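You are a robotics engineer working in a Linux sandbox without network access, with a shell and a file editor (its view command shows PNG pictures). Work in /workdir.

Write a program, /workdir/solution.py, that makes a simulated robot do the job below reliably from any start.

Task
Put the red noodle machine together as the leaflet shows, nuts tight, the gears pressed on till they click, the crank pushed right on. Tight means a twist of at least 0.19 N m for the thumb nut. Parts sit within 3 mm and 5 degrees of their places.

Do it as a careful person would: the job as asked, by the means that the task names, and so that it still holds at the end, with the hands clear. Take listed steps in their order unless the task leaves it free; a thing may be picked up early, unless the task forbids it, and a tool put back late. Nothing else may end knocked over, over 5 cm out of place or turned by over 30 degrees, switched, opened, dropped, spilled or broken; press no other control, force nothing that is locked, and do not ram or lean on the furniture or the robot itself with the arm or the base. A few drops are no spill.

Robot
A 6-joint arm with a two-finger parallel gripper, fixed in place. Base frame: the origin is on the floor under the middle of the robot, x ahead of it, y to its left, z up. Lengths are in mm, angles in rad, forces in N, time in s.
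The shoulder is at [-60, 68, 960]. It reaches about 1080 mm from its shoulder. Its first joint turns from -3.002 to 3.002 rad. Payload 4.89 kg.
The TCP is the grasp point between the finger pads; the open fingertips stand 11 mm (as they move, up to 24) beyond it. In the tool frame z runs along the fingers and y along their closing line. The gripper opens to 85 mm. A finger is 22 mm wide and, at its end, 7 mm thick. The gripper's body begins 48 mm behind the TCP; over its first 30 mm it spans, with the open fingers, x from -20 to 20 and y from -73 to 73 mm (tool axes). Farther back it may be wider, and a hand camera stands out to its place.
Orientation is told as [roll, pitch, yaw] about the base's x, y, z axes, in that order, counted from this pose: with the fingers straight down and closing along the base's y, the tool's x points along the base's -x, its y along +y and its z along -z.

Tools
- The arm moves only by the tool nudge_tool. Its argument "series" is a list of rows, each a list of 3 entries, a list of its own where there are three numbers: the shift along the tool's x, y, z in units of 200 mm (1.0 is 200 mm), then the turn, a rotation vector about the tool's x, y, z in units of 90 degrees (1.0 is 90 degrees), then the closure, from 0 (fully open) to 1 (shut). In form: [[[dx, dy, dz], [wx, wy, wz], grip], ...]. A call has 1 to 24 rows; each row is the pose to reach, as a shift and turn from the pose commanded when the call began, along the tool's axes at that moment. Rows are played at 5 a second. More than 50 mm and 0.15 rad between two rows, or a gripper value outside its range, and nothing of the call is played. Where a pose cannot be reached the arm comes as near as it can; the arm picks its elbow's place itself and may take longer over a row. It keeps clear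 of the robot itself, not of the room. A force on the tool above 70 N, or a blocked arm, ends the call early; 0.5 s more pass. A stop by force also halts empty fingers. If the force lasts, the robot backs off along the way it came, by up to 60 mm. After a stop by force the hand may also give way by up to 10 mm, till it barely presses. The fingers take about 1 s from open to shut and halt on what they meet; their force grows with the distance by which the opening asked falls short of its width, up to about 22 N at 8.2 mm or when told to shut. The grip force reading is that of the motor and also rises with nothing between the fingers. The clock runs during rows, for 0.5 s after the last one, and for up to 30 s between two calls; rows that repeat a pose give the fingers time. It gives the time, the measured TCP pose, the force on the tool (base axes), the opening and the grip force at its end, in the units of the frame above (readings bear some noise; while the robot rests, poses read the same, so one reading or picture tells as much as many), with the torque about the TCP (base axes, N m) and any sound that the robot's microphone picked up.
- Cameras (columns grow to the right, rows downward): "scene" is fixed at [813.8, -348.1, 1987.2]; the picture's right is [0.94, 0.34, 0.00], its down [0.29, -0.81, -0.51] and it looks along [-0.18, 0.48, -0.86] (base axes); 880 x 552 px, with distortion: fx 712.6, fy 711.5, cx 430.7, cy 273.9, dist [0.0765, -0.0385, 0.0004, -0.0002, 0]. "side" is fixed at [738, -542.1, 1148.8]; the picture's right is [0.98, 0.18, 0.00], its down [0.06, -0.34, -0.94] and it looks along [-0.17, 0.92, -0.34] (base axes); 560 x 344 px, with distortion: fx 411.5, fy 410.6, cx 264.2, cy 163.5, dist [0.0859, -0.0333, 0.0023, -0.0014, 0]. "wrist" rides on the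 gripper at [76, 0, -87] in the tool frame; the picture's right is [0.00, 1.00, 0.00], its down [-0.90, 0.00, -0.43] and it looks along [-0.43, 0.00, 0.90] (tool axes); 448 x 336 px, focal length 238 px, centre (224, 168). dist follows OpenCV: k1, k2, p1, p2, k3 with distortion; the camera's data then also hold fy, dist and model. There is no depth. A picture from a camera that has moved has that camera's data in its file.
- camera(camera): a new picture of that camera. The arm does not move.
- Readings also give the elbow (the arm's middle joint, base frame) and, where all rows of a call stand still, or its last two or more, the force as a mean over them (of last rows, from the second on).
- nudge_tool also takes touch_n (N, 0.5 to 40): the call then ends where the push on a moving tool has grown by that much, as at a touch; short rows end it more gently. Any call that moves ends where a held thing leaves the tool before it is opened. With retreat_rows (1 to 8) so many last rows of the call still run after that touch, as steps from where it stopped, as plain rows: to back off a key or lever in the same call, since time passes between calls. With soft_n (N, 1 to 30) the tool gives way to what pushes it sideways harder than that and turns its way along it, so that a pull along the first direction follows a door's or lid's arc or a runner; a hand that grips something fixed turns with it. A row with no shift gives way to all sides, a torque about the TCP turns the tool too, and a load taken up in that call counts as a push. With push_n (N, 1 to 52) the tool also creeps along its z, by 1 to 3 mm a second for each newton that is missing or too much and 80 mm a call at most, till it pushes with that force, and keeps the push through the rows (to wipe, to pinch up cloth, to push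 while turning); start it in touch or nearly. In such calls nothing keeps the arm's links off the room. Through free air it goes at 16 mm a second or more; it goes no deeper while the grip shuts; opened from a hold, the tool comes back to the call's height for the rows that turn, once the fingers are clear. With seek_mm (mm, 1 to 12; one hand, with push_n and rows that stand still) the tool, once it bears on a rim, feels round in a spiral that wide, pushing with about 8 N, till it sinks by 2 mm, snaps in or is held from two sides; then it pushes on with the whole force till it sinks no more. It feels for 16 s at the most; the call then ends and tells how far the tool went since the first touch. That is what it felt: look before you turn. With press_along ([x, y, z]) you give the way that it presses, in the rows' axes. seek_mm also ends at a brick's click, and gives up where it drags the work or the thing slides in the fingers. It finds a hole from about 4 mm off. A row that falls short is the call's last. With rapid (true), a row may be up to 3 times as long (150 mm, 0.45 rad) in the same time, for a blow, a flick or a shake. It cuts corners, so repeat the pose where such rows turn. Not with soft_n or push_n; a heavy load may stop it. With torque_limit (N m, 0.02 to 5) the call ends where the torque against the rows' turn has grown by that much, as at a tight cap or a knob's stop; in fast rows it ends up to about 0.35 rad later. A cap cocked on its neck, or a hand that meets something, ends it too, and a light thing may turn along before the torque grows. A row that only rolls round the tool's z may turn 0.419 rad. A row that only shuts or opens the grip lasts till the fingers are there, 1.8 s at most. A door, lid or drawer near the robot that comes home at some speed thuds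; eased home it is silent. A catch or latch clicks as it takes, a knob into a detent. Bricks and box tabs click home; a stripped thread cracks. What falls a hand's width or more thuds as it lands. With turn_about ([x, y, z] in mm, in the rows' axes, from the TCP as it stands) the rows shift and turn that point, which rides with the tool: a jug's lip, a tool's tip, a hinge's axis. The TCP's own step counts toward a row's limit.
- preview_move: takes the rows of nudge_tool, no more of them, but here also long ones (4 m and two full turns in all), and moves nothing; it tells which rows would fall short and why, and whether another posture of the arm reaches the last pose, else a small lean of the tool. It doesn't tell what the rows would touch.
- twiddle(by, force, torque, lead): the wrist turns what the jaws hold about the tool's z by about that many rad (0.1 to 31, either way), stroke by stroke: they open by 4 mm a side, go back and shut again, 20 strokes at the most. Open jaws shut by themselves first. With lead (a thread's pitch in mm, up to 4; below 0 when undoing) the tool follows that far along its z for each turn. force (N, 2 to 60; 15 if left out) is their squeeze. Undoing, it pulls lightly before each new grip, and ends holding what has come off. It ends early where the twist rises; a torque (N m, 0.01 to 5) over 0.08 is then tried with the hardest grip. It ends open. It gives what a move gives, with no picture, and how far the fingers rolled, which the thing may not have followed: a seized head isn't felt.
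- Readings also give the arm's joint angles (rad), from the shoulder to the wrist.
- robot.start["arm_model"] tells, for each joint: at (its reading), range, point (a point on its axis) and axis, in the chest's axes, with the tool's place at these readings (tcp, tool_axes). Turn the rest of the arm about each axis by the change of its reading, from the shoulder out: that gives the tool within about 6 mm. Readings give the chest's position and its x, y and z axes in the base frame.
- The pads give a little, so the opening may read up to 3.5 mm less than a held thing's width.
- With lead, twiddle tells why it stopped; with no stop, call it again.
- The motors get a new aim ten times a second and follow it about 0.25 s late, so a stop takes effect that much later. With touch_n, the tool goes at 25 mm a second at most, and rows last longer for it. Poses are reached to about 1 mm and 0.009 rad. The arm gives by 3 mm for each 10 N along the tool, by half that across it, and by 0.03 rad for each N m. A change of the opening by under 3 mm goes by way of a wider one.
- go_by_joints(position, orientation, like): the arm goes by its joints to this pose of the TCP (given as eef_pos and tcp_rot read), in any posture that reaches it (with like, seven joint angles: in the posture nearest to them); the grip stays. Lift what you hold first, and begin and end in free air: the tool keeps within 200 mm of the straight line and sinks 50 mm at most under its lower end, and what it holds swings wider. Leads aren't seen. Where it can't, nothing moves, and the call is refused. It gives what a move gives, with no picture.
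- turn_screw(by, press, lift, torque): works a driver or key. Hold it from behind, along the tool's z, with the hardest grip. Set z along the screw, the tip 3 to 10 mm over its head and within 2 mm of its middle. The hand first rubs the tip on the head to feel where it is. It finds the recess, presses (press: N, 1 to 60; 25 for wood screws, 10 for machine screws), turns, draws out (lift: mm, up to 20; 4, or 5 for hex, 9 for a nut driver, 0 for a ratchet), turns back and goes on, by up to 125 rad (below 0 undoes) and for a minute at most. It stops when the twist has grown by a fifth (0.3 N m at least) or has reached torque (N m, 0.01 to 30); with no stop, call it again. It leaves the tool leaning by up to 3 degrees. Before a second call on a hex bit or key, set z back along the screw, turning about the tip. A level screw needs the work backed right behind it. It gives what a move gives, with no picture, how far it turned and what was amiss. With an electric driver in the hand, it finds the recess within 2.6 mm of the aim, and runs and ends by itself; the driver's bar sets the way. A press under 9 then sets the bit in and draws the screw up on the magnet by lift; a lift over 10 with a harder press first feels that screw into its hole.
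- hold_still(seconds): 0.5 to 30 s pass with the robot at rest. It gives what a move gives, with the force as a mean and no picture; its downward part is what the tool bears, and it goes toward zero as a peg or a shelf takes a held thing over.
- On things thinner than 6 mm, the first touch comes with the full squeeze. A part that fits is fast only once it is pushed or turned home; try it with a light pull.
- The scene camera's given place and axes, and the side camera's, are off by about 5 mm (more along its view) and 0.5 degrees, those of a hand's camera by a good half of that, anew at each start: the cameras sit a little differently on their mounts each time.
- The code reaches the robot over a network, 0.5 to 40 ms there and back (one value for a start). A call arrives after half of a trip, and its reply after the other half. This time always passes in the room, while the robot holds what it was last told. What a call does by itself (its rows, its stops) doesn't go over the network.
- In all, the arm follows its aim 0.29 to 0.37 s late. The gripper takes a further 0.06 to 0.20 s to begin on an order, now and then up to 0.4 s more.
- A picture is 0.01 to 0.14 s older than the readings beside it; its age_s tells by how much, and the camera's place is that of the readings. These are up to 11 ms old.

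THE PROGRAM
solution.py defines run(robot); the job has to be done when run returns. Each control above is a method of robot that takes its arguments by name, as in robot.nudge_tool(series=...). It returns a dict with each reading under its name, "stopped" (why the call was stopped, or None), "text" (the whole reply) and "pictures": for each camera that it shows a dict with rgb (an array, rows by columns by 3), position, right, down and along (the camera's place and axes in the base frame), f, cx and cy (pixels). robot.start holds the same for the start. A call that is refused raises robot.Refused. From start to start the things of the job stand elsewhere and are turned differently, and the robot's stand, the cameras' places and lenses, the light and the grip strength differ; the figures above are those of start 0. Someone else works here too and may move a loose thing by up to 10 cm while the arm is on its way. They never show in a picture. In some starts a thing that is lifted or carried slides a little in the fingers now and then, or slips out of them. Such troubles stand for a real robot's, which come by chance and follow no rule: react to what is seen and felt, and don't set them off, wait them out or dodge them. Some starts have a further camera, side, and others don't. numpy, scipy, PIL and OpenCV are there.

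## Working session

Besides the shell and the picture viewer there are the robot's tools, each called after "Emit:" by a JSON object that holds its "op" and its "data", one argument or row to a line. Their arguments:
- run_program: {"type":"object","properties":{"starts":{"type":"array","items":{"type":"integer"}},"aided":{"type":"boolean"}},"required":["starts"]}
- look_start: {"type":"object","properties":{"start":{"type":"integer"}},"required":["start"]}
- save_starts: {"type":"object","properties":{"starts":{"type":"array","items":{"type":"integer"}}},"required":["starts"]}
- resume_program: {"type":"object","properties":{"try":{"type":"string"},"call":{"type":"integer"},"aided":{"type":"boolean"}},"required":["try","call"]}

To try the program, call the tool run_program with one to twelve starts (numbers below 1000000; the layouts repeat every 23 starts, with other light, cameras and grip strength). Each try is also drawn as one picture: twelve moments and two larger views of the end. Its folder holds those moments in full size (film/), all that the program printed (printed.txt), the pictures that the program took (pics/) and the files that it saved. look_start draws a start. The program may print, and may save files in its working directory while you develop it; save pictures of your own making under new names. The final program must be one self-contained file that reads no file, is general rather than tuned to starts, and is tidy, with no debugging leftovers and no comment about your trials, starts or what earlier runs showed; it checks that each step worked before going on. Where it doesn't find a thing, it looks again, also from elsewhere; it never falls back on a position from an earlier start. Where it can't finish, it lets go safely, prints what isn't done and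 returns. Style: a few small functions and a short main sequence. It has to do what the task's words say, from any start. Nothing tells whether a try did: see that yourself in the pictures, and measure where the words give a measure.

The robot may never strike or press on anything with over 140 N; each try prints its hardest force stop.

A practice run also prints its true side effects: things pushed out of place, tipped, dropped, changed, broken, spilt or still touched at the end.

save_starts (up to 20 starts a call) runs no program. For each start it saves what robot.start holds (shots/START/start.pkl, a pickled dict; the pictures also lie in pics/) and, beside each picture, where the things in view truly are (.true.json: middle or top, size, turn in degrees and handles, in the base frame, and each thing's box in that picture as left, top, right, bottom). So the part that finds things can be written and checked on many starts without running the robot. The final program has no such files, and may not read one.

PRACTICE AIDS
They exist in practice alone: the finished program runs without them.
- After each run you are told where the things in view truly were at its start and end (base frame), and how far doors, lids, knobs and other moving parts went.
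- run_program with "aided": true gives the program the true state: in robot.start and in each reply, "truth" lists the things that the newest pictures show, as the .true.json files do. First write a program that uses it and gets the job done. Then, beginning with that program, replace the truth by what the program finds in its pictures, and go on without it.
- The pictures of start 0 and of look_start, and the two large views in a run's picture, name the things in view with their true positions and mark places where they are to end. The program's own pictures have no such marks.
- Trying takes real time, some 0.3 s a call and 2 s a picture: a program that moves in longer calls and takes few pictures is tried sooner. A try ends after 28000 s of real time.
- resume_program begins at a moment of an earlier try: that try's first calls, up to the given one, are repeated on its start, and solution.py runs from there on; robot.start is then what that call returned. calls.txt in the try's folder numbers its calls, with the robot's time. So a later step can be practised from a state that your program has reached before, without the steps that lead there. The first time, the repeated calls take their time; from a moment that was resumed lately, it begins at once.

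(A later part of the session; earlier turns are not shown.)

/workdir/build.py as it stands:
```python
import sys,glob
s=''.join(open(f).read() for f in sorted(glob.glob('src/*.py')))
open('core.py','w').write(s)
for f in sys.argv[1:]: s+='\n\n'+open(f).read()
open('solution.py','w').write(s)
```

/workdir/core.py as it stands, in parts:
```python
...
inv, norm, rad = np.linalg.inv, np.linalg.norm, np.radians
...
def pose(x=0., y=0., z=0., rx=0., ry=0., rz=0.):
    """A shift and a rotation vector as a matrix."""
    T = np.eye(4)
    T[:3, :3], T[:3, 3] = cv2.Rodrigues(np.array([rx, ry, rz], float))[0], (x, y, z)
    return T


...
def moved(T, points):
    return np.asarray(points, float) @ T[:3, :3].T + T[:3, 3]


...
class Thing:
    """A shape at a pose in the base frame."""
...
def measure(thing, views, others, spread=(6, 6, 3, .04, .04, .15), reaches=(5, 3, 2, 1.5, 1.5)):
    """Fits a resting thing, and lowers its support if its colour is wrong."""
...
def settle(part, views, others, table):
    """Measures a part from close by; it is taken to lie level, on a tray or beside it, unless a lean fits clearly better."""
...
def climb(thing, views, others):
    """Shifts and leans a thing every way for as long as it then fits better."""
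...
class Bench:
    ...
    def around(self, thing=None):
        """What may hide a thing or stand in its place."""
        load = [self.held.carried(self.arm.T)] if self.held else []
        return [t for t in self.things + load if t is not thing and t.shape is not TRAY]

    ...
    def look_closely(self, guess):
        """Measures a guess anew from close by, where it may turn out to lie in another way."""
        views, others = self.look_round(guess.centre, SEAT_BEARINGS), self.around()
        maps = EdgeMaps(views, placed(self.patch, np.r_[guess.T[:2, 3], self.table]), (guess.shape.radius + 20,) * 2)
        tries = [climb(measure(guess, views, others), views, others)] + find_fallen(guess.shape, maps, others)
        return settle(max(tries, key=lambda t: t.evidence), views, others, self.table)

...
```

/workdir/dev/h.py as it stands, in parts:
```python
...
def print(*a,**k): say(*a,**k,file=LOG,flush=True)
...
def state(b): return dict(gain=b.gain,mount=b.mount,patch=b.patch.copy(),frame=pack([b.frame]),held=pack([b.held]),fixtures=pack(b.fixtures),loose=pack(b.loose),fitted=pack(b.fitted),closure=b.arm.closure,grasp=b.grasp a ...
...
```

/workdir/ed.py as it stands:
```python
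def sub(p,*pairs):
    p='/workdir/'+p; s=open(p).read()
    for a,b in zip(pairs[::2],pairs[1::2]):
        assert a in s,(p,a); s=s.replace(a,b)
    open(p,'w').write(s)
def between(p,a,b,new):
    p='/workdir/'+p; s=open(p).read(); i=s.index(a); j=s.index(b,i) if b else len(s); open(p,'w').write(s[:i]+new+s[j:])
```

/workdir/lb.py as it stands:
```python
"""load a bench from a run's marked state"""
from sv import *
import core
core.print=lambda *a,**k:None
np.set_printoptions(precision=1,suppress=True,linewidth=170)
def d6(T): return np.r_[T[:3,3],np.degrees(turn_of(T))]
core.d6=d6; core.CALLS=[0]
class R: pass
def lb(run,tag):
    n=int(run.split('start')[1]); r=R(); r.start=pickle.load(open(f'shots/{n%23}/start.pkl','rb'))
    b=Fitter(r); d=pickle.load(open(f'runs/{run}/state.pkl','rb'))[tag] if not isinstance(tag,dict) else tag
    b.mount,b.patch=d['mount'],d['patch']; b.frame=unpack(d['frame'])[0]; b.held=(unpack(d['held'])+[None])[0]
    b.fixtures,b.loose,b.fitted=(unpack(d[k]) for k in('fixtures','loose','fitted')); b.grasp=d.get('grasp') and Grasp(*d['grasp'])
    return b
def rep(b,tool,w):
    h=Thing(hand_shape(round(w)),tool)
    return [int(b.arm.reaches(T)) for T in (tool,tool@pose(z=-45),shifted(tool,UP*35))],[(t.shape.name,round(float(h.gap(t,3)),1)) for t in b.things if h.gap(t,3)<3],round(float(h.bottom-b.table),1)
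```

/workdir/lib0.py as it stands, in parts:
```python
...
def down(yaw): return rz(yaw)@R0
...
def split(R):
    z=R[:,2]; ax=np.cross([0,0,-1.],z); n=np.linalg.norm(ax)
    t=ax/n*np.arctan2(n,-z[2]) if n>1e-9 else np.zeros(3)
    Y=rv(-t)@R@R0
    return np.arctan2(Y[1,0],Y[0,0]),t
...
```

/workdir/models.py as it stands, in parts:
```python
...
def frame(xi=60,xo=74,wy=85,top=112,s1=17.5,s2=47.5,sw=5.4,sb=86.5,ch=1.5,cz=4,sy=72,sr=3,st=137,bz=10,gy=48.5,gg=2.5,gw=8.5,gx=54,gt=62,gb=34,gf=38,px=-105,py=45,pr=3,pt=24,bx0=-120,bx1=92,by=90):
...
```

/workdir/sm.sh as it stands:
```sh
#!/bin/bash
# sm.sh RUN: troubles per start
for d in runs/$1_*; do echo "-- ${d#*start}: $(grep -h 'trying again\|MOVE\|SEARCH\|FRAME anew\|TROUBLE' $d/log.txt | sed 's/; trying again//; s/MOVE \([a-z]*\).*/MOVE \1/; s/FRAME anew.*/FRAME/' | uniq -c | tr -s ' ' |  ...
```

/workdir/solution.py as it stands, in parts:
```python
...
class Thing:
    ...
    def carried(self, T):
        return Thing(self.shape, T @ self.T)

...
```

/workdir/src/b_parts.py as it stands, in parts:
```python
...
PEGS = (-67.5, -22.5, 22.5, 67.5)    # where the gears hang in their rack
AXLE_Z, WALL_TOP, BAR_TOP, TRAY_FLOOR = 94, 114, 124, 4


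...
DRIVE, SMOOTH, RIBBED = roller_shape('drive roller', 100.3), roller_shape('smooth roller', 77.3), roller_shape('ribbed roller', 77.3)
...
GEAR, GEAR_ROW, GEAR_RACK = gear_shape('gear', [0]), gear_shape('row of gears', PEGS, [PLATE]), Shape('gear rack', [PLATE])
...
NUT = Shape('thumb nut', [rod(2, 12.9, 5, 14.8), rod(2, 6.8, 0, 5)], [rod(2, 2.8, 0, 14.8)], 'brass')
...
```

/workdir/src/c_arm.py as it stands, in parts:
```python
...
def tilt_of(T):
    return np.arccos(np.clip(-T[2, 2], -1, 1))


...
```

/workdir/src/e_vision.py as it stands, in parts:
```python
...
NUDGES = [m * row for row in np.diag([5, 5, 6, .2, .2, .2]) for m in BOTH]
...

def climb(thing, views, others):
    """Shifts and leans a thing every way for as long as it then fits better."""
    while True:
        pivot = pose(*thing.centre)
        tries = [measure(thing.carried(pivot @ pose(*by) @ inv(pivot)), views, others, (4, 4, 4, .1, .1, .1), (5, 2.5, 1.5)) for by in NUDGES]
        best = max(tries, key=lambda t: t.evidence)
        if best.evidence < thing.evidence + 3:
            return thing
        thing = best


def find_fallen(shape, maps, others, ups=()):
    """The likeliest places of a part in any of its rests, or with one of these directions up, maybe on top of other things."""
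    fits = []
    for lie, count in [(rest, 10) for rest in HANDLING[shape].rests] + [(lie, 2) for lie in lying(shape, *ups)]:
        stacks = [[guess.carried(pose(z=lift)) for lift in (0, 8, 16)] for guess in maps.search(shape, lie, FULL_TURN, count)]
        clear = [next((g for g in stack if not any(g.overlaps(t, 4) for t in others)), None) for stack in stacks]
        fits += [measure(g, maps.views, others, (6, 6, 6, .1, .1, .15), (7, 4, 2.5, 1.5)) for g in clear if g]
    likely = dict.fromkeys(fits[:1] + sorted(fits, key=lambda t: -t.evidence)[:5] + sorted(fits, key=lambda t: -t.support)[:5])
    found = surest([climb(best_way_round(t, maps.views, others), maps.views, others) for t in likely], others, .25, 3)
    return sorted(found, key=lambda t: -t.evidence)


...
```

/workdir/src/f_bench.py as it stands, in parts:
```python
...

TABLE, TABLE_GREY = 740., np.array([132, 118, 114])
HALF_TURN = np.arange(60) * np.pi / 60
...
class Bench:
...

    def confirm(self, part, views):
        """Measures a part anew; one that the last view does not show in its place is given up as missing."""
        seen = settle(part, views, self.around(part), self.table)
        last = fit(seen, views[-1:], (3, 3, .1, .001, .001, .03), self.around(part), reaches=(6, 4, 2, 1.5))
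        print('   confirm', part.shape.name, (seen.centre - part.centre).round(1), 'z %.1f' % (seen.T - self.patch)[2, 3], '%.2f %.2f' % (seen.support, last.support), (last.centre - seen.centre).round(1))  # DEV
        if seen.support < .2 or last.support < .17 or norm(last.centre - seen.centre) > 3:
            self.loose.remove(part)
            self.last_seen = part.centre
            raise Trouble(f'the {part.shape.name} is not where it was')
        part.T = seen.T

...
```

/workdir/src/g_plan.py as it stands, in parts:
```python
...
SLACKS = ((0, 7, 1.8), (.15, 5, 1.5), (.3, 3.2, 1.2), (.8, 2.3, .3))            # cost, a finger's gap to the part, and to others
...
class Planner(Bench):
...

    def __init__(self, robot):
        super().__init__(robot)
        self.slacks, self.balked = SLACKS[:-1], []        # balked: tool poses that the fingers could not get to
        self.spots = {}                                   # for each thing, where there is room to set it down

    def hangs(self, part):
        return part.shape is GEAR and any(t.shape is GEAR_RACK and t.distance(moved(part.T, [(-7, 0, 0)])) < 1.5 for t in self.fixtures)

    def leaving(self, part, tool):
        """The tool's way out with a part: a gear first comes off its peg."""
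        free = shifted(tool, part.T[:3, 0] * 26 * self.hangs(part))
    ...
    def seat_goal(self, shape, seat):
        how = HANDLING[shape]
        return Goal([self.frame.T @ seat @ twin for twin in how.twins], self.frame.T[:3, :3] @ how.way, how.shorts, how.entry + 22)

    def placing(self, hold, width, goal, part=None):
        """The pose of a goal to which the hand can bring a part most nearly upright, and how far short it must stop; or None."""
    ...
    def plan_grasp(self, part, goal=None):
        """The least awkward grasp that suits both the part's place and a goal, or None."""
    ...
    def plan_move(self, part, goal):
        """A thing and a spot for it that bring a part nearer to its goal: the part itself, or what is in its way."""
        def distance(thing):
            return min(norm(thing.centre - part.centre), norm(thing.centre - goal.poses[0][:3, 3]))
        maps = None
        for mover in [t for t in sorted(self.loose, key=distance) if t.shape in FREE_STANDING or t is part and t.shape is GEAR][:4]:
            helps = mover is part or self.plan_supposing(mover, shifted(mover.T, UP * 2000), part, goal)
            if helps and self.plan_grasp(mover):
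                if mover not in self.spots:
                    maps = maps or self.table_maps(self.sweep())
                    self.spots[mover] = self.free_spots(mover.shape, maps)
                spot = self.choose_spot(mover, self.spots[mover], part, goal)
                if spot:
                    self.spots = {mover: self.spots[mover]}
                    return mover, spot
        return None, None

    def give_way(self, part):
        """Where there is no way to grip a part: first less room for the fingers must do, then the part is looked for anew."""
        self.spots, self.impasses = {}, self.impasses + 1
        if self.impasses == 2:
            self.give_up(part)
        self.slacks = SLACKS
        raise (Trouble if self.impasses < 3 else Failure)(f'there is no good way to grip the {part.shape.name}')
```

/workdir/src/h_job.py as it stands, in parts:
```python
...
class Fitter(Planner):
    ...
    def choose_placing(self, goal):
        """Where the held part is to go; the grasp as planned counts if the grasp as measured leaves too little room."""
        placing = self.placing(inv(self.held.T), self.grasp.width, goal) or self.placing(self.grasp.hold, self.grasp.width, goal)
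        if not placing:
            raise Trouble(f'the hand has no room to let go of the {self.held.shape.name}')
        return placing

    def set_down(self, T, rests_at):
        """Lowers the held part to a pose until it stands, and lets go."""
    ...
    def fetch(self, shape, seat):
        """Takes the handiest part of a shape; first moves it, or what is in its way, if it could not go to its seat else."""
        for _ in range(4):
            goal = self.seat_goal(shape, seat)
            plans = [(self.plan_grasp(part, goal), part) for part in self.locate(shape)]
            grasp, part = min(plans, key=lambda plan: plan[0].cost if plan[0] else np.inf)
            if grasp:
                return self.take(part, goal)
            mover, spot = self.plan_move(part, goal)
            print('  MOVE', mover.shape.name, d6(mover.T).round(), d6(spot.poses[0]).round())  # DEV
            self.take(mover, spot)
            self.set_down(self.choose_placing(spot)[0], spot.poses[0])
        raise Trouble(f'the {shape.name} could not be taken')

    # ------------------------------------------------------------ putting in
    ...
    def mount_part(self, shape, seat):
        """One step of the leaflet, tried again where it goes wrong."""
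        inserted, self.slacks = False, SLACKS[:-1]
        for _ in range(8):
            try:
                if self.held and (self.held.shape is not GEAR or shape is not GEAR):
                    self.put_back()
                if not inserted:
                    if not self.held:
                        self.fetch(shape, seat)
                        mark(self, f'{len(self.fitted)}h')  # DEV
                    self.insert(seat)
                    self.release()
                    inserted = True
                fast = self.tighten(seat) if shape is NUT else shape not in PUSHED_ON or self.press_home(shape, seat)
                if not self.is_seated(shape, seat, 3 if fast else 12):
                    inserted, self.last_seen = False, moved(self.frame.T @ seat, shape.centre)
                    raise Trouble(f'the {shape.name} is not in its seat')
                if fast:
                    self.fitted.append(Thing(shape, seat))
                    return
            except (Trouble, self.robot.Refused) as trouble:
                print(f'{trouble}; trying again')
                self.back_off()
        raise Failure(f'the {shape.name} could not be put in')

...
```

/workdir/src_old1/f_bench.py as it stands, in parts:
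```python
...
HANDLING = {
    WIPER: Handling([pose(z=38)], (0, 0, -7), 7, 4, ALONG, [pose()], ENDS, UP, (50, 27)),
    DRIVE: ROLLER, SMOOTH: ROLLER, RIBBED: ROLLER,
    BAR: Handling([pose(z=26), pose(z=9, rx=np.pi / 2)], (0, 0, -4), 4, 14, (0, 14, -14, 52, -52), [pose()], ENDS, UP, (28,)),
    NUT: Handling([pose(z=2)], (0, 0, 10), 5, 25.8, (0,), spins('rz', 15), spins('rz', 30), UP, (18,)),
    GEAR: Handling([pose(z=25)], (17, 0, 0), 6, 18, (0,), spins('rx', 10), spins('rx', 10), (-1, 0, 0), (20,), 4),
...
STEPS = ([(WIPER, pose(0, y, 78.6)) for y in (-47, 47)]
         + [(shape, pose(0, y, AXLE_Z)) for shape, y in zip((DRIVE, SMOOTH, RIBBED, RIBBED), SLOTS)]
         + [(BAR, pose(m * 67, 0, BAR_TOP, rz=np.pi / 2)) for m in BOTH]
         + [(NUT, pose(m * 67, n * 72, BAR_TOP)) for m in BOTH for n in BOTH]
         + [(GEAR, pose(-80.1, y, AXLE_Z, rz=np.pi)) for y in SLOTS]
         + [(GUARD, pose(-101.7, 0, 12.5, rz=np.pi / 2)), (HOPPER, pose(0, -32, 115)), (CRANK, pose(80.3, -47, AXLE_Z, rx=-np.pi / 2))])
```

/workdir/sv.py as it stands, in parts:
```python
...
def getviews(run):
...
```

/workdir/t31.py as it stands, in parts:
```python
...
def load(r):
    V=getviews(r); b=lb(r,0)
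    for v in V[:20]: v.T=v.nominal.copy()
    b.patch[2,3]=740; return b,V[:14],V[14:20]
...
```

```bash
cd /workdir; export OMP_NUM_THREADS=1 OPENBLAS_NUM_THREADS=1; python3 - <<'E'
from ed import *
between('src/g_plan.py',"                if spot:\n                    self.spots = {mover",None,'''                if spot:
                    return mover, spot
        raise self.impasse(part)

    def impasse(self, part):
        """The trouble of finding no grip: next, less room for the fingers must do, and then the part is looked for anew."""
        self.spots, self.slacks, self.impasses = {}, SLACKS, self.impasses + 1
        if self.impasses == 2:
            self.mislay(part)
        return (Trouble if self.impasses < 3 else Failure)(f'there is no good way to grip the {part.shape.name}')
''')
between('src/g_plan.py',"    def __init__(self, robot):","    def hangs",'''    def __init__(self, robot):
        super().__init__(robot)
        self.balked = []                      # tool poses that the fingers could not get to
        self.begin_step()

    def begin_step(self):
        self.slacks, self.impasses = SLACKS[:-1], 0
        self.spots = {}                       # for each thing, where there is room to set it down

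''')
sub('src/f_bench.py',"""            self.loose.remove(part)
            self.last_seen = part.centre
""","""            self.mislay(part)
""","""    def confirm(self, part, views):""","""    def mislay(self, part):
        self.loose.remove(part)
        self.last_seen = part.centre

    def confirm(self, part, views):""")
sub('src/h_job.py',"""            self.set_down(self.choose_placing(spot)[0], spot.poses[0])
""","""            self.set_down(self.choose_placing(spot)[0], spot.poses[0])
            self.spots = {self.loose[-1]: self.spots[mover]}
""","""        inserted, self.slacks = False, SLACKS[:-1]
""","""        inserted = False
        self.begin_step()
""")
E
python3 build.py >/dev/null; cat > t53.py <<'E'
"""why is there no grip for a fallen gear"""
from lb import *
import time
def tl(T): return int(np.degrees(tilt_of(T)))
for run,k,at,up in (('024_start44',12,(-247,-65,15),(1,0,0)),('024_start28',12,(-236,-68,14),(1,0,0))):
    b=lb(run,f'{k}d'); goal=b.seat_goal(*STEPS[k]); how=HANDLING[GEAR]; print(run,'frame',d6(b.frame.T).round(), 'way',goal.way)
    res={}
    for i,g in enumerate(how.grips):
        h=g.holds[0]; p=b.placing(h,g.width,goal); ang=round(np.degrees(np.arccos(-h[0,2])))
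        res.setdefault((g.width,ang),[]).append(p and p[1])
    print({k:v for k,v in sorted(res.items()) if any(v)}); print('none',[k for k,v in sorted(res.items()) if not any(v)])
E
python3 t53.py
```

```text
024_start44 frame [ 645. -425.  739.    0.   -0.  158.] way [ 0.9 -0.4 -0. ]
{(18, 80): [4, 4], (18, 90): [4, 4], (18, 100): [4, 4], (31, 70): [6.5, None], (31, 80): [6.5, None]}
none [(18, 30), (18, 35), (18, 40), (18, 45), (18, 50), (18, 55), (18, 60), (18, 70), (18, 110), (18, 120), (18, 130), (31, 0), (31, 10), (31, 20), (31, 30), (31, 40), (31, 50), (31, 60), (31, 90), (31, 100), (31, 110), (31, 120), (31, 130), (31, 140), (31, 150), (31, 160), (31, 170), (31, 180)]
024_start28 frame [ 611. -240.  740.    0.    0.  167.] way [ 1.  -0.2 -0. ]
{(18, 55): [4, 4, 4, 4], (18, 60): [4, 4, 4, 4, 4, 4], (18, 70): [4, 4], (18, 80): [4, 4], (18, 90): [4, 4], (18, 100): [4, 4], (31, 50): [6.5, 6.5], (31, 60): [6.5, 6.5], (31, 70): [6.5, 6.5], (31, 80): [6.5, 6.5]}
none [(18, 30), (18, 35), (18, 40), (18, 45), (18, 50), (18, 110), (18, 120), (18, 130), (31, 0), (31, 10), (31, 20), (31, 30), (31, 40), (31, 90), (31, 100), (31, 110), (31, 120), (31, 130), (31, 140), (31, 150), (31, 160), (31, 170), (31, 180)]
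```

```bash
cd /workdir; export OMP_NUM_THREADS=1 OPENBLAS_NUM_THREADS=1; cat > t54.py <<'E'
"""every step of recorded runs planned with the present code"""
from lb import *
import time
def tl(T): return int(np.degrees(tilt_of(T)))
for run in sys.argv[1:]:
    S=pickle.load(open(f'runs/{run}/state.pkl','rb')); V=None; s=run[9:]+':'; t0=time.time()
    for k in range(19):
        if k not in S: break
        b=lb(run,k); sh=STEPS[k][0]; goal=b.seat_goal(*STEPS[k]); parts=[t for t in b.loose if t.shape is sh]
        if not parts: s+=' -'; continue
        try:
          for _ in range(4):
            g,p=min([(b.plan_grasp(p,goal),p) for p in parts],key=lambda x:x[0].cost if x[0] else 99)
            if g: s+=f' {g.cost:.1f}'; break
            if V is None:
                V=getviews(run)[:14]
                for v in V: v.T=v.nominal@b.mount; v.image*=S[0].get('gain',1.)
            b.sweep=lambda:V
            m,spot=b.plan_move(p,goal); g=b.plan_grasp(m,spot); T,_=b.placing(g.hold,g.width,spot,m)
            s+=f' [{k} {m.shape.name[:5]} w{g.width:.0f} {tl(m.T@g.hold)}>{tl(T@g.hold)}]'; m.T=spot.poses[0]; b.spots={m:b.spots[m]}
        except Failure as t: s+=f' FAIL{k}'
    print(s,'%ds'%(time.time()-t0),flush=True)
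E
(timeout 560 python3 t54.py $(ls runs | grep '^022') > o1.txt 2>&1 &) ; timeout 560 python3 t54.py $(ls runs | grep '^020') > o2.txt 2>&1; sleep 20; cat o1.txt o2.txt; grep -c MOVE runs/02[02]*/log.txt | grep -v ':0'
```

```text
25: 0.0 0.0 0.3 0.3 0.0 0.0 0.0 0.0 0.0 0.1 0.1 0.2 0.0 0.0 0.0 0.2 [16 guard w20 15>14] 0.1 0.3 [18 crank w20 20>19] 0.3 25s
30: 0.0 0.0 FAIL2 0.1 0.0 0.0 0.1 0.2 0.0 0.0 0.0 - 55s
34: 0.0 0.0 0.4 0.1 0.0 0.0 0.1 0.5 0.0 0.0 0.0 0.0 1.4 [13 guard w20 0>0] 0.0 0.0 0.0 0.1 0.0 0.6 43s
36: 0.0 0.0 0.4 0.2 0.0 0.0 0.0 - 0.0 0.0 0.0 0.0 0.0 0.0 0.0 0.0 0.1 0.0 0.8 7s
37: 0.0 0.0 0.3 0.2 0.0 0.0 0.0 0.0 0.0 0.0 0.0 0.0 0.0 0.0 0.0 0.0 0.1 0.0 0.4 5s
39: 0.0 0.0 FAIL2 0.2 0.0 0.0 0.1 0.2 0.0 0.0 0.1 0.2 0.0 0.0 0.0 0.0 0.2 0.0 1.0 63s
41: 0.0 0.0 0.4 0.2 0.0 0.0 0.0 0.1 0.0 0.0 0.1 0.2 0.0 0.0 0.0 0.0 0.1 5s
42: 0.0 0.0 0.3 0.3 0.0 0.0 0.1 0.1 0.0 0.0 0.1 - 0.0 0.0 0.0 0.2 [16 guard w20 15>15] 0.1 0.0 [18 crank w5 30>29] 0.3 30s
43: 0.0 0.0 0.3 0.1 0.0 0.0 0.0 0.0 0.0 0.0 0.0 1.4 0.0 0.0 0.0 0.0 0.1 0.7 0.4 20s
44: 0.0 0.0 0.3 0.2 0.0 0.0 0.0 0.0 0.0 0.1 0.3 0.6 0.0 0.0 0.0 0.0 0.1 0.5 0.3 11s
45: 0.0 0.0 0.3 0.2 0.0 0.0 0.1 0.1 0.0 0.1 0.1 - 2s
24: 0.0 0.2 FAIL2 0.2 0.0 0.0 0.1 1.4 0.0 0.0 0.0 0.1 0.1 0.1 0.1 0.1 0.1 0.0 0.7 68s
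26: 0.0 0.1 FAIL2 0.3 0.0 0.0 0.0 0.0 0.0 0.0 0.0 0.0 0.1 0.1 0.1 0.1 [16 guard w20 15>15] 0.1 0.5 0.7 70s
27: 0.0 0.1 FAIL2 0.2 0.0 0.0 0.1 0.4 0.0 0.0 0.0 0.1 0.0 0.0 0.0 0.2 0.4 0.0 [18 crank w5 34>34] 0.3 81s
28: 0.0 0.0 0.3 0.3 0.0 0.0 0.0 0.0 0.0 0.0 0.3 0.6 0.0 0.0 0.0 0.0 0.1 0.0 0.5 11s
29: 0.0 0.0 0.3 0.3 0.0 0.0 0.1 0.4 0.0 0.0 0.0 0.0 0.0 0.0 0.0 0.2 0.6 0.0 1.2 8s
30: 0.0 0s
32: 0.3 0.7 0.4 0.3 0.0 0.0 0.0 0.0 0.0 0.1 0.1 0.3 0.0 0.0 0.0 0.0 0.1 1.0 0.3 7s
33: 0.0 0.0 0.3 0.3 0.0 0.0 0.0 0.0 0.0 0.0 0.0 0.0 0.0 0.0 0.0 0.0 0.1 0.0 1.0 6s
35: 0.0 0.0 FAIL2 0.2 0.0 0.0 0.0 0.0 0.0 0.0 0.0 - 0.0 0.0 0.0 0.0 0.1 0.0 0.3 57s
36: 0.0 0s
37: 0.0 0.0 0.3 0.2 0.0 0.0 0.0 0.0 0.0 0.0 0.0 0.0 0.0 0.0 - 3s
38: 0.0 0.0 0.3 0.3 0.0 0.0 0.0 0.1 0.0 0.0 0.0 0.0 0.0 0.0 0.0 0.0 0.1 0.0 1.0 8s
runs/020_start26/log.txt:1
runs/020_start27/log.txt:1
runs/022_start25/log.txt:2
runs/022_start34/log.txt:1
runs/022_start42/log.txt:2
runs/022_start43/log.txt:1
runs/022_start63/log.txt:6
```

```bash
cd /workdir; export OMP_NUM_THREADS=1 OPENBLAS_NUM_THREADS=1; pkill -f t54.py; cat o1.txt | tail -1; grep -h 'take drive\|at drive' runs/022_start{30,39,25}/log.txt runs/020_start{24,26,27,35}/log.txt; grep -n "def placing" -A14 src_old3/g_plan.py; grep -n "def plan_grasp" -A20 src_old3/g_plan.py; grep -n "^ROLLER" src_old3/d_handling.py; cat > t55.py <<'E'
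from lb import *
def tl(T): return int(np.degrees(tilt_of(T)))
for run in ('022_start39','022_start30','020_start24'):
    b=lb(run,2); goal=b.seat_goal(*STEPS[2]); p=[t for t in b.loose if t.shape is DRIVE][0]
    for sl in (SLACKS[:-1],SLACKS):
        b.slacks=sl; g=b.plan_grasp(p,goal); print(run,g and (g.cost,tl(p.T@g.hold),g.opening), b.plan_grasp(p) and b.plan_grasp(p).cost)
E
python3 t55.py
```

```text
63: 0.0 0.0 FAIL2 0.1 0.0 0.0 0.0 [7 bar w10 1>0] [7 bar w69 8>69] 0.0 0.0 0.0 0.0 1.5 0.0 0.0 0.2 0.2 [16 guard w20 10>10] 0.1 0.0 [18 crank w5 44>45] 0.3 126s
  take drive roller tilt 6 cost 0.71 (28.2, 34.6)
  at drive roller [-0.1  0.6 21.9 -0.2  0.1  0.3] tilt 1 short 0
  take drive roller tilt 4 cost 0.87 (28.2, 32.8)
  at drive roller [ 0.5  0.4  1.  -0.1  0.5  0.1] tilt 1 short 0
  take drive roller tilt 1 cost 0.33 (28.2, 34.6)
  at drive roller [-0.7  0.2 19.2 -0.1  0.1  0.1] tilt 1 short 0
  take drive roller tilt 5 cost 0.39 (28.2, 34.6)
  at drive roller [-0.7  0.   1.5  0.2  0.4  0. ] tilt 1 short 0
  take drive roller tilt 0 cost 0.80 (28.2, 32.8)
  at drive roller [-0.2 -0.5  9.8 -0.1  0.2  0. ] tilt 1 short 0
  take drive roller tilt 5 cost 0.54 (28.2, 34.6)
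  at drive roller [-0.3 -0.4  1.7 -0.4  0.1 -0. ] tilt 1 short 0
  take drive roller tilt 4 cost 0.37 (28.2, 34.6)
  at drive roller [-0.1  0.2  1.3  0.1  0.3  0.1] tilt 1 short 0
25:    def placing(self, hold, width, goal, part=None):
26-        """The pose of a goal to which the hand can bring a part most nearly upright, and how far short it must stop; or None."""
27-        poses = [T for T in goal.poses if tilt_of(T @ hold) < max(1, tilt_of(hold) + .1)]
28-        for short, T in itertools.product(goal.shorts, sorted(poses, key=lambda T: round(tilt_of(T @ hold), 2))):
29-            tool = shifted(T @ hold, goal.way * short)
30-            path = tool, tool @ pose(z=-32), shifted(T @ hold, goal.way * goal.lead)
31-            if all(self.is_clear(at, width + 4, .8, but=part) for at in path) and self.arm.reaches(*path[::-1]):
32-                return T, short
33-        return None
34-
35-    def fitting_slack(self, part, tool, width):
36-        """The cost and the opening with which the fingers can go round a part and take it out, or None."""
37-        free, lifted = leaving(part, tool)
38-        if self.arm.reaches(tool, tool @ pose(z=-45), lifted):
39-            for cost, slack, margin in self.slacks:
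48:    def plan_grasp(self, part, goal=None):
49-        """The least awkward grasp that suits both the part's place and a goal, or None."""
50-        how, best, unsuited = HANDLING[part.shape], None, set()
51-        options = [(grip.cost + self.pose_cost(part.T @ hold), k, hold) for k, grip in enumerate(how.grips) for hold in grip.holds]
52-        for cost, k, hold in sorted(options, key=lambda option: option[0]):
53-            if best and cost > best.cost:
54-                break
55-            width = how.grips[k].width
56-            slack = k not in unsuited and tilt_of(part.T @ hold) < .9 and self.fitting_slack(part, part.T @ hold, width)
57-            if slack and (not best or cost + slack[0] < best.cost):
58-                if goal and not self.placing(hold, width, goal, part):
59-                    unsuited.add(k)
60-                else:
61-                    best = Grasp(cost + slack[0], hold, width, slack[1])
62-        return best
63-
64-    def free_spots(self, shape, maps):
65-        """For each way round, the spot on bare table or tray where a part has most room, near the robot and off the machine."""
66-        room, spots = np.pad(maps.room(), PAD), []
67-        y, x = np.mgrid[0:maps.size[1]:5, 0:maps.size[0]:5].reshape(2, -1)
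68-        at = moved(maps.corner, np.c_[x, y, 0 * x] * CELL)
26:ROLLER = Handling([pose(z=24), pose(z=18)], grips(pose(), 28.2, 6, ALONG, ROUND), spins('rx', 5), UP, 34, (0, 4, 8, 12, 15))
022_start39 None None
022_start39 (np.float64(0.8764816990304889), 4, 32.8) 0.8764816990304889
022_start30 None None
022_start30 (np.float64(0.8585817054100711), 3, 32.8) 0.8585817054100711
020_start24 None None
020_start24 (np.float64(0.8840762915975079), 4, 32.8) 0.8840762915975079
```

```bash
cd /workdir; grep -n "SLACKS\|slacks" src_old3/*.py; ./sm.sh 022; ./sm.sh 020 | cut -c1-220; grep -n -B3 -A3 'take drive' runs/022_start39/log.txt | cut -c1-150
```

```text
src_old3/g_plan.py:5:SLACKS = ((0, 7, 1.8), (.15, 5, 1.5), (.3, 3.2, 1.2), (.8, 2.3, .3))            # cost, a finger's gap to the part, and to others
src_old3/g_plan.py:19:        self.slacks, self.balked = SLACKS[:-1], []        # balked: tool poses that the fingers could not get to
src_old3/g_plan.py:39:            for cost, slack, margin in self.slacks:
src_old3/g_plan.py:102:        self.slacks = SLACKS
src_old3/h_job.py:238:        inserted, self.slacks = False, SLACKS[:-1]
-- 25:  1 MOVE guard| 1 MOVE crank| == 19 call 906 cpu 148
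-- 30:  1 there is no good way to grip the drive roller| 1 the thumb nut is not where it was| 1 the fingers met something at the thumb nut| 1 SEARCH thumb nut None [-280. 110. 5. 2. 3. 105.] 0.77 0.26| 1 SEARCH thumb nut 0 [-279. 110. 4. 0. 0. 105.] 0.61 0.27| 1 SEARCH thumb nut 50 [-279. 110. 5. -3. -1. -137.] 0.72 0.28| 1 no thumb nut was found| 1 SEARCH thumb nut None [-279. 110. 4. 0. 0. 112.] 0.75 0.27| 1 SEARCH thumb nut 0 [-279. 110. 4. -0. -0. -144.] 0.58 0.24| 1 SEARCH thumb nut 50 [-279. 110. 4. -0. -0. -111.] 0.67 0.23| 1 no thumb nut was found| 1 SEARCH thumb nut None [-279. 110. 4. -0. 0 == 11 call 473 cpu 164
-- 34:  1 MOVE guard| == 19 call 824 cpu 149
-- 36:  1 the part slipped out of the fingers| 1 SEARCH bar None [-254. -0. 28. 1. 1. 93.] 0.68 0.68| 1 FRAME| == 19 call 813 cpu 164
-- 37:  == 19 call 752 cpu 130
-- 39:  1 there is no good way to grip the drive roller| 1 the crank is not where it was| 1 SEARCH crank None [-329. -37. 14. 0. 0. 177.] 0.51 0.54| == 19 call 774 cpu 206
-- 41:  1 the part slipped out of the fingers| 3 no guard was found| 1 SEARCH guard 50 [-261. 73. 18. 2. 2. 102.] 0.27 0.18| 2 no guard was found| 1 TROUBLE the guard could not be put in| == 16h call 686 cpu 126
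-- 42:  1 the thumb nut is not where it was| 1 SEARCH thumb nut None [-510. 114. 0. 0. 0. -145.] 0.77 0.73| 1 MOVE guard| 1 MOVE crank| == 19 call 920 cpu 164
-- 43:  1 the fingers met something at the thumb nut| 1 the thumb nut cannot be gripped as it lies| 1 MOVE guard| 1 FRAME| 1 the crank is not where it was| 1 SEARCH crank None [-346. -62. 14. -0. 0. 180.] 0.56 0.52| 1 FRAME| == 19 call 919 cpu 206
-- 44:  == 19 call 735 cpu 139
-- 45:  1 the part slipped out of the fingers| 1 SEARCH thumb nut None [-106. 229. -4. 4. -3. 170.] 0.62 0.62| 1 TROUBLE the thumb nut could not be put in| == 11h call 515 cpu 117
-- 63:  1 there is no good way to grip the drive roller| 2 MOVE bar| 1 the bar is not where it was| 1 SEARCH bar None [559. 102. 7. 71. -71. -67.] 0.50 0.59| 2 MOVE bar| 1 MOVE guard| 1 MOVE crank| == 19 call 1190 cpu 297
-- 24:  1 there is no good way to grip the drive roller| == 19 call 761 cpu 121
-- 26:  1 there is no good way to grip the drive roller| 1 MOVE guard| == 19 call 808 cpu 129
-- 27:  1 there is no good way to grip the drive roller| 1 FRAME| 1 MOVE crank| 1 FRAME| == 19 call 852 cpu 172
-- 28:  2 the fingers met something at the thumb nut| 1 the fingers did not close on the gear| == 19 call 781 cpu 96
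-- 29:  == 19 call 802 cpu 89
-- 30:  1 the wiper cannot be gripped as it lies| 1 the wiper is not where it was| 1 there is no good way to grip the wiper| 1 the part slipped out of the fingers| 1 SEARCH wiper None [ 57. -175. 32. -0. -2. 168.] 0.40 0
-- 32:  == 19 call 765 cpu 77
-- 33:  == 19 call 756 cpu 81
-- 35:  1 there is no good way to grip the drive roller| 1 SEARCH thumb nut 0 [-311. 175. 4. 3. 0. 135.] 0.32 0.78| == 19 call 803 cpu 112
-- 36:  6 the wiper did not go in| 1 TROUBLE the wiper could not be put in| == 0h call 79 cpu 44
-- 37:  2 the gear is not where it was| 6 no gear was found| 1 TROUBLE the gear could not be put in| == 14 call 597 cpu 63
-- 38:  == 19 call 785 cpu 82
27-== 2 call 128 cpu 94
28-there is no good way to grip the drive roller; trying again
29-   confirm drive roller [-0.1  0.3 -0.6] z 24.9 0.55 0.53 [-0.1 -0.   0. ]
30:  take drive roller tilt 4 cost 0.87 (28.2, 32.8)
31-   confirm drive roller [-0.2  0.1  0.4] z 25.3 0.51 0.41 [-0.4  0.3  0. ]
32-   #147 held [-0.  -0.3 -0.  -0.  -0.   0. ] 57 [-0.3 -0.3 -0.1 -0.  -0.4  0. ] 63 w28.2
33-== 2h call 147 cpu 147
```

```bash
cd /workdir; export OMP_NUM_THREADS=1 OPENBLAS_NUM_THREADS=1; cat t43.py
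```

```text
from t40 import *
def one(r):
    b,V=quick(r); n=int(r.split('start')[1]); tr=truth(n%23); maps=b.table_maps(V); out=[]
    def show(name,ts,k):
        out.append(name+' '+' '.join(('|' if i==k else '')+'%d/%d'%(t.support*100,t.evidence)+('' if t.shape in(NUT,TRAY,GEAR_ROW) or i>=k or min(norm(t.centre-q['centre']) for q in tr if t.shape.name.split()[-1] in q['name'])<9 else '!') for i,t in enumerate(ts))); return ts[:k]
    b.fixtures+=show('tr',find(TRAY,[pose()],maps,b.machine,2,HALF_TURN,least=0),2)
    rows=show('row',find(GEAR_ROW,[pose(z=25)],maps,b.around(),1,least=0),1)
    b.loose=rows+show('ro',find(SMOOTH,ROLLER.rests[:1],maps,b.around()+rows,5,least=0),4)
    for shape,count in ((GUARD, 1), (CRANK, 1), (HOPPER, 1), (NUT, 4), (WIPER, 2), (BAR, 2)):
        b.loose+=show(shape.name[:2].upper(),find(shape,HANDLING[shape].rests,maps,b.around(),count+1,least=0),count)
    print(n,*out,flush=True)
for r in [x[5:] for g in sys.argv[1:] for x in sorted(glob.glob('runs/'+g))]: one(r)
```

```bash
cd /workdir; export OMP_NUM_THREADS=1 OPENBLAS_NUM_THREADS=1; sed -i 's/find(shape,HANDLING\[shape\].rests,maps/find(shape,HANDLING[shape].rests[:HANDLING[shape].usual],maps/' t43.py; cat t40.py | head -20; (timeout 570 python3 t43.py '022_*' > o1.txt 2>&1 &) ; timeout 560 python3 t43.py '020_*' > o2.txt 2>&1; sleep 10; cat o1.txt o2.txt
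```

```text
from lb import *
import glob
def quick(r):
    V=getviews(r)[:20]; b=lb(r,0)
    if r=='020_start30': b.mount=pose(-1.5,3.6,5.8); b.patch[2,3]=740; t=[t for t in truth(7) if t['name']=='machine frame'][0]; T=pose(rz=rad(t['yaw'])); b.frame=Thing(FRAME,placed(T,np.array(t['centre'])-moved(T,(-16,0,68))))
    for v in V: v.T=v.nominal@b.mount
    if r=='020_start30': b.frame=fit(b.frame,V,(1,1,1,.003,.003,.01),mount_spread=(2,2,3,.005,.005,.005))
    b.balance(V[:14]); b.fixtures=b.fixtures[:1]; b.loose=[]; return b,V[:14]
if __name__=='__main__':
  for r in [x[5:] for g in sys.argv[1:] for x in sorted(glob.glob('runs/'+g))]:
    b,V=quick(r); n=int(r.split('start')[1]); g=np.mean([q['centre'] for q in truth(n%23) if q['name']=='gear'],0); cy=[t['yaw'] for t in truth(n%23) if t['name']=='crank'][0]
    T=pose(rz=rad(cy+90)); T=placed(T,g-moved(T,(6,0,0))); maps=b.table_maps(V); t=measure(Thing(GEAR_ROW,T),V,b.around())
    G=maps.search(GEAR_ROW,pose(z=25),HALF_TURN,24); k=np.argmin([norm(x.centre-t.centre) for x in G])
    print(n,'true %.2f %d'%(t.support,t.evidence),(t.T-T)[:3,3].round(),'guess',k,d6(inv(T)@G[k].T).round()[[0,1,5]],[(d6(inv(T)@t.T).round()[[0,1,2,5]].tolist(),float(round(t.support,2)),round(t.evidence)) for t in find(GEAR_ROW,[pose(z=25)],maps,b.around(),2,HALF_TURN,least=0)],flush=True)
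25 tr 36/299 26/304 row 38/437 ro 51/233 47/260! 38/116 37/94 |28/77 GU 54/408 |17/-35 CR 55/227 |43/44 HO 48/446 |33/49 TH 77/162 74/152 69/142 63/113 |20/-7 WI 70/433 68/401 BA 53/638 47/402 |19/407
30 tr 25/287 18/302 row 44/540 ro 54/307! 53/229 41/131 40/110 |27/120 GU 69/752 |18/189 CR 51/200 |43/43 HO 60/830 |32/52 TH 80/173 75/168 63/117 57/128 |13/-51 WI 67/407 66/398 |26/145 BA 50/444 49/364 |19/214
34 tr 31/355 22/366 row 24/421 ro 54/257 50/307! 41/127 38/119 |31/150 GU 70/808 |26/229 CR 59/298 |37/27 HO 63/902 |32/130 TH 78/170 74/169 73/167 71/150 |26/-6 WI 69/386 69/371 |29/203 BA 61/666 52/570 |15/289
36 tr 31/264 25/275 row 50/800 ro 54/335! 52/182 41/148 42/120 |31/33 GU 71/786 |50/436 CR 59/311 |30/50 HO 62/844 |31/26 TH 75/161 73/154 69/150 61/126 |24/-12 WI 65/374 62/355 |40/180 BA 66/815 64/775
37 tr 40/406 33/218 row 40/550 ro 54/302 52/272! 39/137 39/102 |34/73 GU 59/386 |7/-37 CR 54/218 |39/17 HO 62/866 |26/-35 TH 77/163 76/163 71/135 68/134 |20/-8 WI 71/437 50/338 |35/146 BA 62/687 57/610
39 tr 29/327 37/201 row 40/528 ro 48/239 47/259! 36/92 36/87 |27/84 GU 65/747 |44/356 CR 56/257 |31/180 HO 54/690 |31/91 TH 81/176 70/157 67/151 65/126 |22/-15 WI 68/408 66/392 |58/227 BA 54/626 47/408 |19/126
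41 tr 33/396 22/300 row 40/539 ro 53/227 48/284! 37/94 35/78 |32/32 GU 61/433 |0/61 CR 57/264 |42/43 HO 57/789 |27/6 TH 78/155 75/156 70/154 69/134 |23/-6 WI 69/420 68/390 |37/125 BA 57/638 41/336 |20/321
42 tr 40/282 30/340 row 44/593 ro 53/255 49/273! 39/117 37/95 |24/102 GU 54/338 |27/-50 CR 60/287 |33/116 HO 55/719 |30/89 TH 78/167 73/152 74/125 70/140 |22/-8 WI 70/408 67/407 |54/211 BA 57/696 50/490 |19/318
24 tr 30/411 20/231 row 30/300 ro 46/163 41/185! 36/102 32/34 |30/31 GU 57/289 |12/-50 CR 46/147 |40/43 HO 40/344 |33/42 TH 64/132 51/83 51/76 49/77 |16/-7 WI 64/326 55/328 |12/98 BA 49/509 40/284
26 tr 40/277 34/346 row 30/244 ro 49/232 48/230! 39/116 36/102 |30/108 GU 58/558 |39/131 CR 49/180 |38/75 HO 41/200 |29/27 TH 73/153 72/148 68/134 67/129 |23/-1 WI 62/379 61/355 |8/246 BA 54/520 48/481 |15/252
27 tr 34/233 34/164 row 40/557 ro 51/269! 49/232 39/109 38/103 |24/97 GU 58/607 |40/273 CR 55/229 |30/152 HO 52/583 |39/67 TH 76/164 70/155 69/151 67/145 |11/-12 WI 68/399 55/286 BA 49/519 49/482 |22/135
28 tr 33/374 33/220 row 44/665 ro 54/280 50/311! 39/110 37/83 |29/106 GU 68/735 |39/346 CR 56/259 |40/81 HO 63/910 |26/178 TH 77/168 75/174 75/159 77/118 |18/-6 WI 68/407 68/393 |25/221 BA 60/727 58/632 |26/390
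29 tr 28/221 25/257 row 38/489 ro 53/235 50/258! 42/143 39/106 |25/99 GU 49/249 |17/-108 CR 58/286 |41/38 HO 52/680 |34/76 TH 74/156 71/160 71/145 64/117 |22/-15 WI 68/415 64/382 BA 52/575 45/457
30 tr 25/213 20/210 row 41/470 ro 61/193 53/210! 43/97 42/106 |31/53 GU 66/512 CR 48/148 |45/57 HO 56/733 |36/61 TH 78/167 74/82 44/71 32/75 |8/-20 WI 67/369 40/398 |40/145 BA 53/508 52/508 |21/21
32 tr 29/288 28/260 row 35/290 ro 50/274 44/251! 43/203 42/196 |27/0 GU 57/392 |42/107 CR 47/158 |30/158 HO 51/555 |26/6 TH 73/151 72/163 68/145 64/132 WI 63/372 59/366 BA 54/700 48/571
33 tr 32/352 27/226 row 48/698 ro 50/300! 53/256 38/100 36/87 |33/48 GU 71/839 |46/406 CR 60/298 |36/204 HO 55/626 |31/82 TH 77/178 78/165 76/132 70/142 |17/-8 WI 70/427 68/415 |53/243 BA 63/794 55/538
```

```bash
cd /workdir; export OMP_NUM_THREADS=1 OPENBLAS_NUM_THREADS=1; pkill -f t43.py; cat > t56.py <<'E'
from lb import *
for run,call,at in (('025_start45',531,(-106,228,4)),('024_start44',418,(-284,-78,7)),('024_start26',405,(-395,-43,7)),('024_start37',743,(-420,-59,17))):
    V=[v for v in getviews(run) if v.call<=call][-4:]; b=lb(run if run[2]=='4' else '022_start45',V[-1].s); b.look_round=lambda *a:V
    for up in (0,2):
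        g=Thing(NUT,b.patch@pose(*at[:2],at[2]-11)@HANDLING[NUT].rests[up]); p=b.look_closely(g); print(run,up,p.T[2,:3],moved(inv(b.patch),p.centre),'%.2f %d'%(p.support,p.evidence),flush=True)
for run in ('022_start37','022_start30','020_start24'):
    S=pickle.load(open(f'runs/{run}/state.pkl','rb')); A=getviews(run)
    for k in (8,9,10):
        V=[v for v in A if S[k]['call']<v.call<S[k+1]['call'] and not v.held][:3]; b=lb(run,V[-1].s); p=min([t for t in b.loose if t.shape is NUT],key=lambda t:norm(t.centre-V[-1].tool[:3,3]))
        f=Thing(NUT,p.T@pose(z=14.8,rx=np.pi)); print(run,k,[round(climb(measure(t,V,b.around(p)),V,b.around(p)).evidence) for t in (p,f)])
E
(timeout 400 python3 t49.py "[37,44,36]" "[(NUT,2),(NUT,1)]" > o1.txt 2>&1 &); timeout 500 python3 t56.py; sleep 30; cat o1.txt; cat build.py mk.py
```

```text
025_start45 0 [0. 0. 1.] [-105.6  228.2    3.4] 0.62 80
025_start45 2 [ 0. -0.  1.] [-105.6  228.1    3.4] 0.62 78
024_start44 0 [-0.  0. -1.] [-283.8  -78.4   11.4] 0.62 122
024_start44 2 [ 0.  0. -1.] [-283.8  -78.4   11.4] 0.63 127
024_start26 0 [ 0. -0. -1.] [-395.2  -42.9   12.2] 0.70 156
024_start26 2 [ 0. -0. -1.] [-395.2  -42.9   12.2] 0.70 156
024_start37 0 [ 1. -0. -0.] [-420.3  -58.9   16.9] 0.54 75
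024_start37 2 [ 1. -0. -0.] [-420.3  -58.9   16.9] 0.54 75
022_start37 8 [86, 21]
022_start37 9 [86, 29]
022_start37 10 [65, 20]
022_start30 8 [42, 3]
022_start30 9 [81, 44]
022_start30 10 [79, 31]
020_start24 8 [95, 38]
020_start24 9 [104, 38]
020_start24 10 [94, 36]
37 thumb nut r2: [thumb w26 c2.0 49>40 up[10, 0, 0] lean] GO w26 c1.7 50>40 s5.5 12s
37 thumb nut r1: GO w26 c2.0 40>49 s5.5 0s
44 thumb nut r2: FAIL 6s
44 thumb nut r1: GO w26 c2.2 20>69 s5.5 0s
36 thumb nut r2: [thumb w26 c2.0 49>40 up[10, 0, 0] lean] GO w26 c1.7 50>39 s5.5 11s
36 thumb nut r1: GO w26 c2.2 20>70 s5.5 0s
import sys,glob
s=''.join(open(f).read() for f in sorted(glob.glob('src/*.py')))
open('core.py','w').write(s)
for f in sys.argv[1:]: s+='\n\n'+open(f).read()
open('solution.py','w').write(s)
"""python3 mk.py dev/x.py 'KS' [run tag]...: builds a dev solution, optionally resuming from marked states"""
import sys,pickle,subprocess
R={}
for run,t in zip(sys.argv[3::2],sys.argv[4::2]):
    S=pickle.load(open(f'runs/{run}/state.pkl','rb')); d=S[int(t) if t.isdigit() else t]
    tm=[float(l.split()[1]) for l in open(f'runs/{run}/calls.txt') if l.split()[0]==str(d['call'])][0]; R[tm]=d; print(run,'call',d['call'],tm)
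open('dev/cfg.py','w').write(f'KS={sys.argv[2]}\nRESUMES=pickle.loads({pickle.dumps(R)!r})\n')
subprocess.run(['python3','build.py','dev/h.py','dev/cfg.py']+sys.argv[1].split(','))
```

```bash
cd /workdir; export OMP_NUM_THREADS=1 OPENBLAS_NUM_THREADS=1; cat > t57.py <<'E'
from lb import *
run,call,at=('025_start45',531,(-106,228,4))
V=[v for v in getviews(run) if v.call<=call][-4:]; b=lb('022_start45',V[-1].s); O=b.around()
for up in (0,2):
  for dz in (-2,0,1,2):
    g=Thing(NUT,b.patch@pose(-105.6,228.2,-4+dz)@HANDLING[NUT].rests[up])
    m=measure(g,V,O); c=climb(m,V,O); s=settle(c,V,O,b.table)
    print(up,dz,*[(t.T[2,:3].round(2).tolist(),moved(inv(b.patch),t.centre).round(1).tolist(),round(t.support,2),round(t.evidence)) for t in (m,c,s)])
E
timeout 300 python3 t57.py | sed 's/np.float64//g'
```

```text
0 -2 ([0.01, 0.01, 1.0], [-105.7, 228.1, 3.5], (0.64), 97) ([0.02, 0.02, 1.0], [-105.6, 228.2, 3.5], (0.64), 117) ([0.02, 0.02, 1.0], [-105.6, 228.2, 3.4], (0.62), 79)
0 0 ([0.01, 0.01, 1.0], [-105.7, 228.1, 3.5], (0.63), 89) ([0.02, 0.02, 1.0], [-105.6, 228.2, 3.5], (0.64), 118) ([0.02, 0.02, 1.0], [-105.6, 228.2, 3.4], (0.62), 79)
0 1 ([0.01, 0.01, 1.0], [-105.7, 228.1, 3.5], (0.63), 96) ([0.02, 0.02, 1.0], [-105.6, 228.2, 3.5], (0.64), 119) ([0.02, 0.02, 1.0], [-105.6, 228.2, 3.4], (0.62), 79)
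0 2 ([0.01, 0.01, 1.0], [-105.6, 228.1, 3.5], (0.64), 96) ([0.01, 0.02, 1.0], [-105.7, 228.2, 3.5], (0.64), 115) ([0.01, 0.02, 1.0], [-105.7, 228.2, 3.5], (0.62), 80)
2 -2 ([0.01, -0.01, -1.0], [-105.7, 228.0, 8.5], (0.61), 115) ([0.01, -0.01, -1.0], [-105.7, 228.0, 8.5], (0.61), 115) ([0.02, -0.01, -1.0], [-105.7, 228.1, 8.5], (0.6), 94)
2 0 ([0.01, -0.01, -1.0], [-105.7, 228.0, 8.5], (0.61), 113) ([0.01, -0.01, -1.0], [-105.7, 228.0, 8.5], (0.61), 113) ([0.01, -0.01, -1.0], [-105.7, 228.1, 8.5], (0.6), 95)
2 1 ([0.01, -0.01, -1.0], [-105.7, 228.0, 8.5], (0.62), 116) ([0.01, -0.01, -1.0], [-105.7, 228.0, 8.5], (0.62), 116) ([0.02, -0.01, -1.0], [-105.7, 228.1, 8.5], (0.6), 94)
2 2 ([0.01, -0.01, -1.0], [-105.7, 228.0, 8.5], (0.61), 113) ([0.01, -0.01, -1.0], [-105.7, 228.0, 8.5], (0.61), 113) ([0.02, -0.01, -1.0], [-105.7, 228.1, 8.5], (0.6), 95)
```

```bash
cd /workdir; export OMP_NUM_THREADS=1 OPENBLAS_NUM_THREADS=1; python3 - <<'E'
from ed import *
between('src/e_vision.py',"def climb(","def find_fallen",'''def climb(thing, views, others):
    """Shifts and leans a thing every way for as long as it then fits better; a fit that ends inside the table is marked down."""
    while True:
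        pivot = pose(*thing.centre)
        tries = [measure(thing.carried(pivot @ pose(*by) @ inv(pivot)), views, others, (4, 4, 4, .1, .1, .1), (5, 2.5, 1.5)) for by in NUDGES]
        best = max(tries, key=lambda t: t.evidence)
        if best.evidence < thing.evidence + 3:
            break
        thing = best
    sunk = np.clip(TABLE - 2.5 - thing.bottom, 0, 4)
    thing.support, thing.evidence = thing.support - .03 * sunk, thing.evidence - 15 * sunk
    return thing


''')
sub('src/f_bench.py',"TABLE, TABLE_GREY = 740., np.array([132, 118, 114])","TABLE_GREY = np.array([132, 118, 114])")
sub('src/b_parts.py',"AXLE_Z, WALL_TOP, BAR_TOP, TRAY_FLOOR = 94, 114, 124, 4","AXLE_Z, WALL_TOP, BAR_TOP, TRAY_FLOOR = 94, 114, 124, 4\nTABLE = 740.                         # about how high the table is; it is measured along with the frame")
E
cat > final.py <<'E'
"""python3 final.py: solution.py from src alone, without the DEV lines"""
import glob,re,ast
s=''.join(open(f).read() for f in sorted(glob.glob('src/*.py')))
s='\n'.join(l for l in s.split('\n') if not l.endswith('# DEV'))
s=re.sub(r'\n+(# -{20,} )',r'\n\n\n\1',s).rstrip()+'\n'
ast.parse(s); open('solution.py','w').write(s); print(len(s.split('\n')),'lines')
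E
python3 build.py >/dev/null; timeout 200 python3 t56.py | head -8; python3 final.py; grep -n "DEV\|CALLS\|d6\|mark(\|off(" solution.py; python3 -m pyflakes solution.py 2>&1 | head; grep -n "print(" solution.py; awk 'length>150' solution.py | wc -l
```

```text
025_start45 0 [-0. -0. -1.] [-105.6  228.     8.6] 0.60 96
025_start45 2 [ 0. -0. -1.] [-105.6  228.     8.6] 0.61 97
024_start44 0 [-0.  0. -1.] [-283.8  -78.4   11.4] 0.62 122
024_start44 2 [ 0.  0. -1.] [-283.8  -78.4   11.4] 0.63 127
024_start26 0 [ 0. -0. -1.] [-395.2  -42.9   12.2] 0.70 156
024_start26 2 [ 0. -0. -1.] [-395.2  -42.9   12.2] 0.70 156
024_start37 0 [ 1. -0. -0.] [-420.3  -58.9   16.9] 0.54 75
024_start37 2 [ 1. -0. -0.] [-420.3  -58.9   16.9] 0.54 75
1422 lines
1257:    def stand_off(self, seat):
1297:            if self.stand_off(seat) > short + 1 or not short:
1299:            if self.stand_off(seat) < short + 4.5:
1301:            arm.line(shifted(arm.T, -inward * (how.entry + 8 - self.stand_off(seat))), step=4)
1356:    def back_off(self):
1390:                self.back_off()
python3.13: No module named pyflakes
1389:                print(f'{trouble}; trying again')
1418:        print('The noodle machine is put together.')
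1420:        print(f'Stopped, as {failure}. Not in place:', ', '.join(shape.name for shape, _ in STEPS[len(fitter.fitted):]))
0
Exception ignored on flushing sys.stdout:
BrokenPipeError: [Errno 32] Broken pipe
```

```bash
cd /workdir
cat dev/x1.py; python3 mk.py dev/x1.py "range(19)"; python3 -c "import ast;ast.parse(open('solution.py').read())"; cp -r src src_old4
```

```text
def off(b,seat): return (d6(inv(b.frame.T)@b.arm.T@b.held.T@inv(placed(seat,np.zeros(3))))-np.r_[seat[:3,3],0,0,0]).round(1)
def run(robot):
    R=RESUMES[min(RESUMES,key=lambda t:abs(t-robot.start.get('time_s',0)))] if RESUMES else None
    b=Fitter(Spy(robot,R))
    try:
        if R: restore(b,R); CALLS[0]=R['call']
        else: b.survey(); mark(b,0)
        for k in KS:
            b.mount_part(*STEPS[k]); mark(b,k+1)
    except Failure as t: print('TROUBLE',t); say('TROUBLE',t,len(b.fitted))
    finally: dump()
    b.stand_clear()
```

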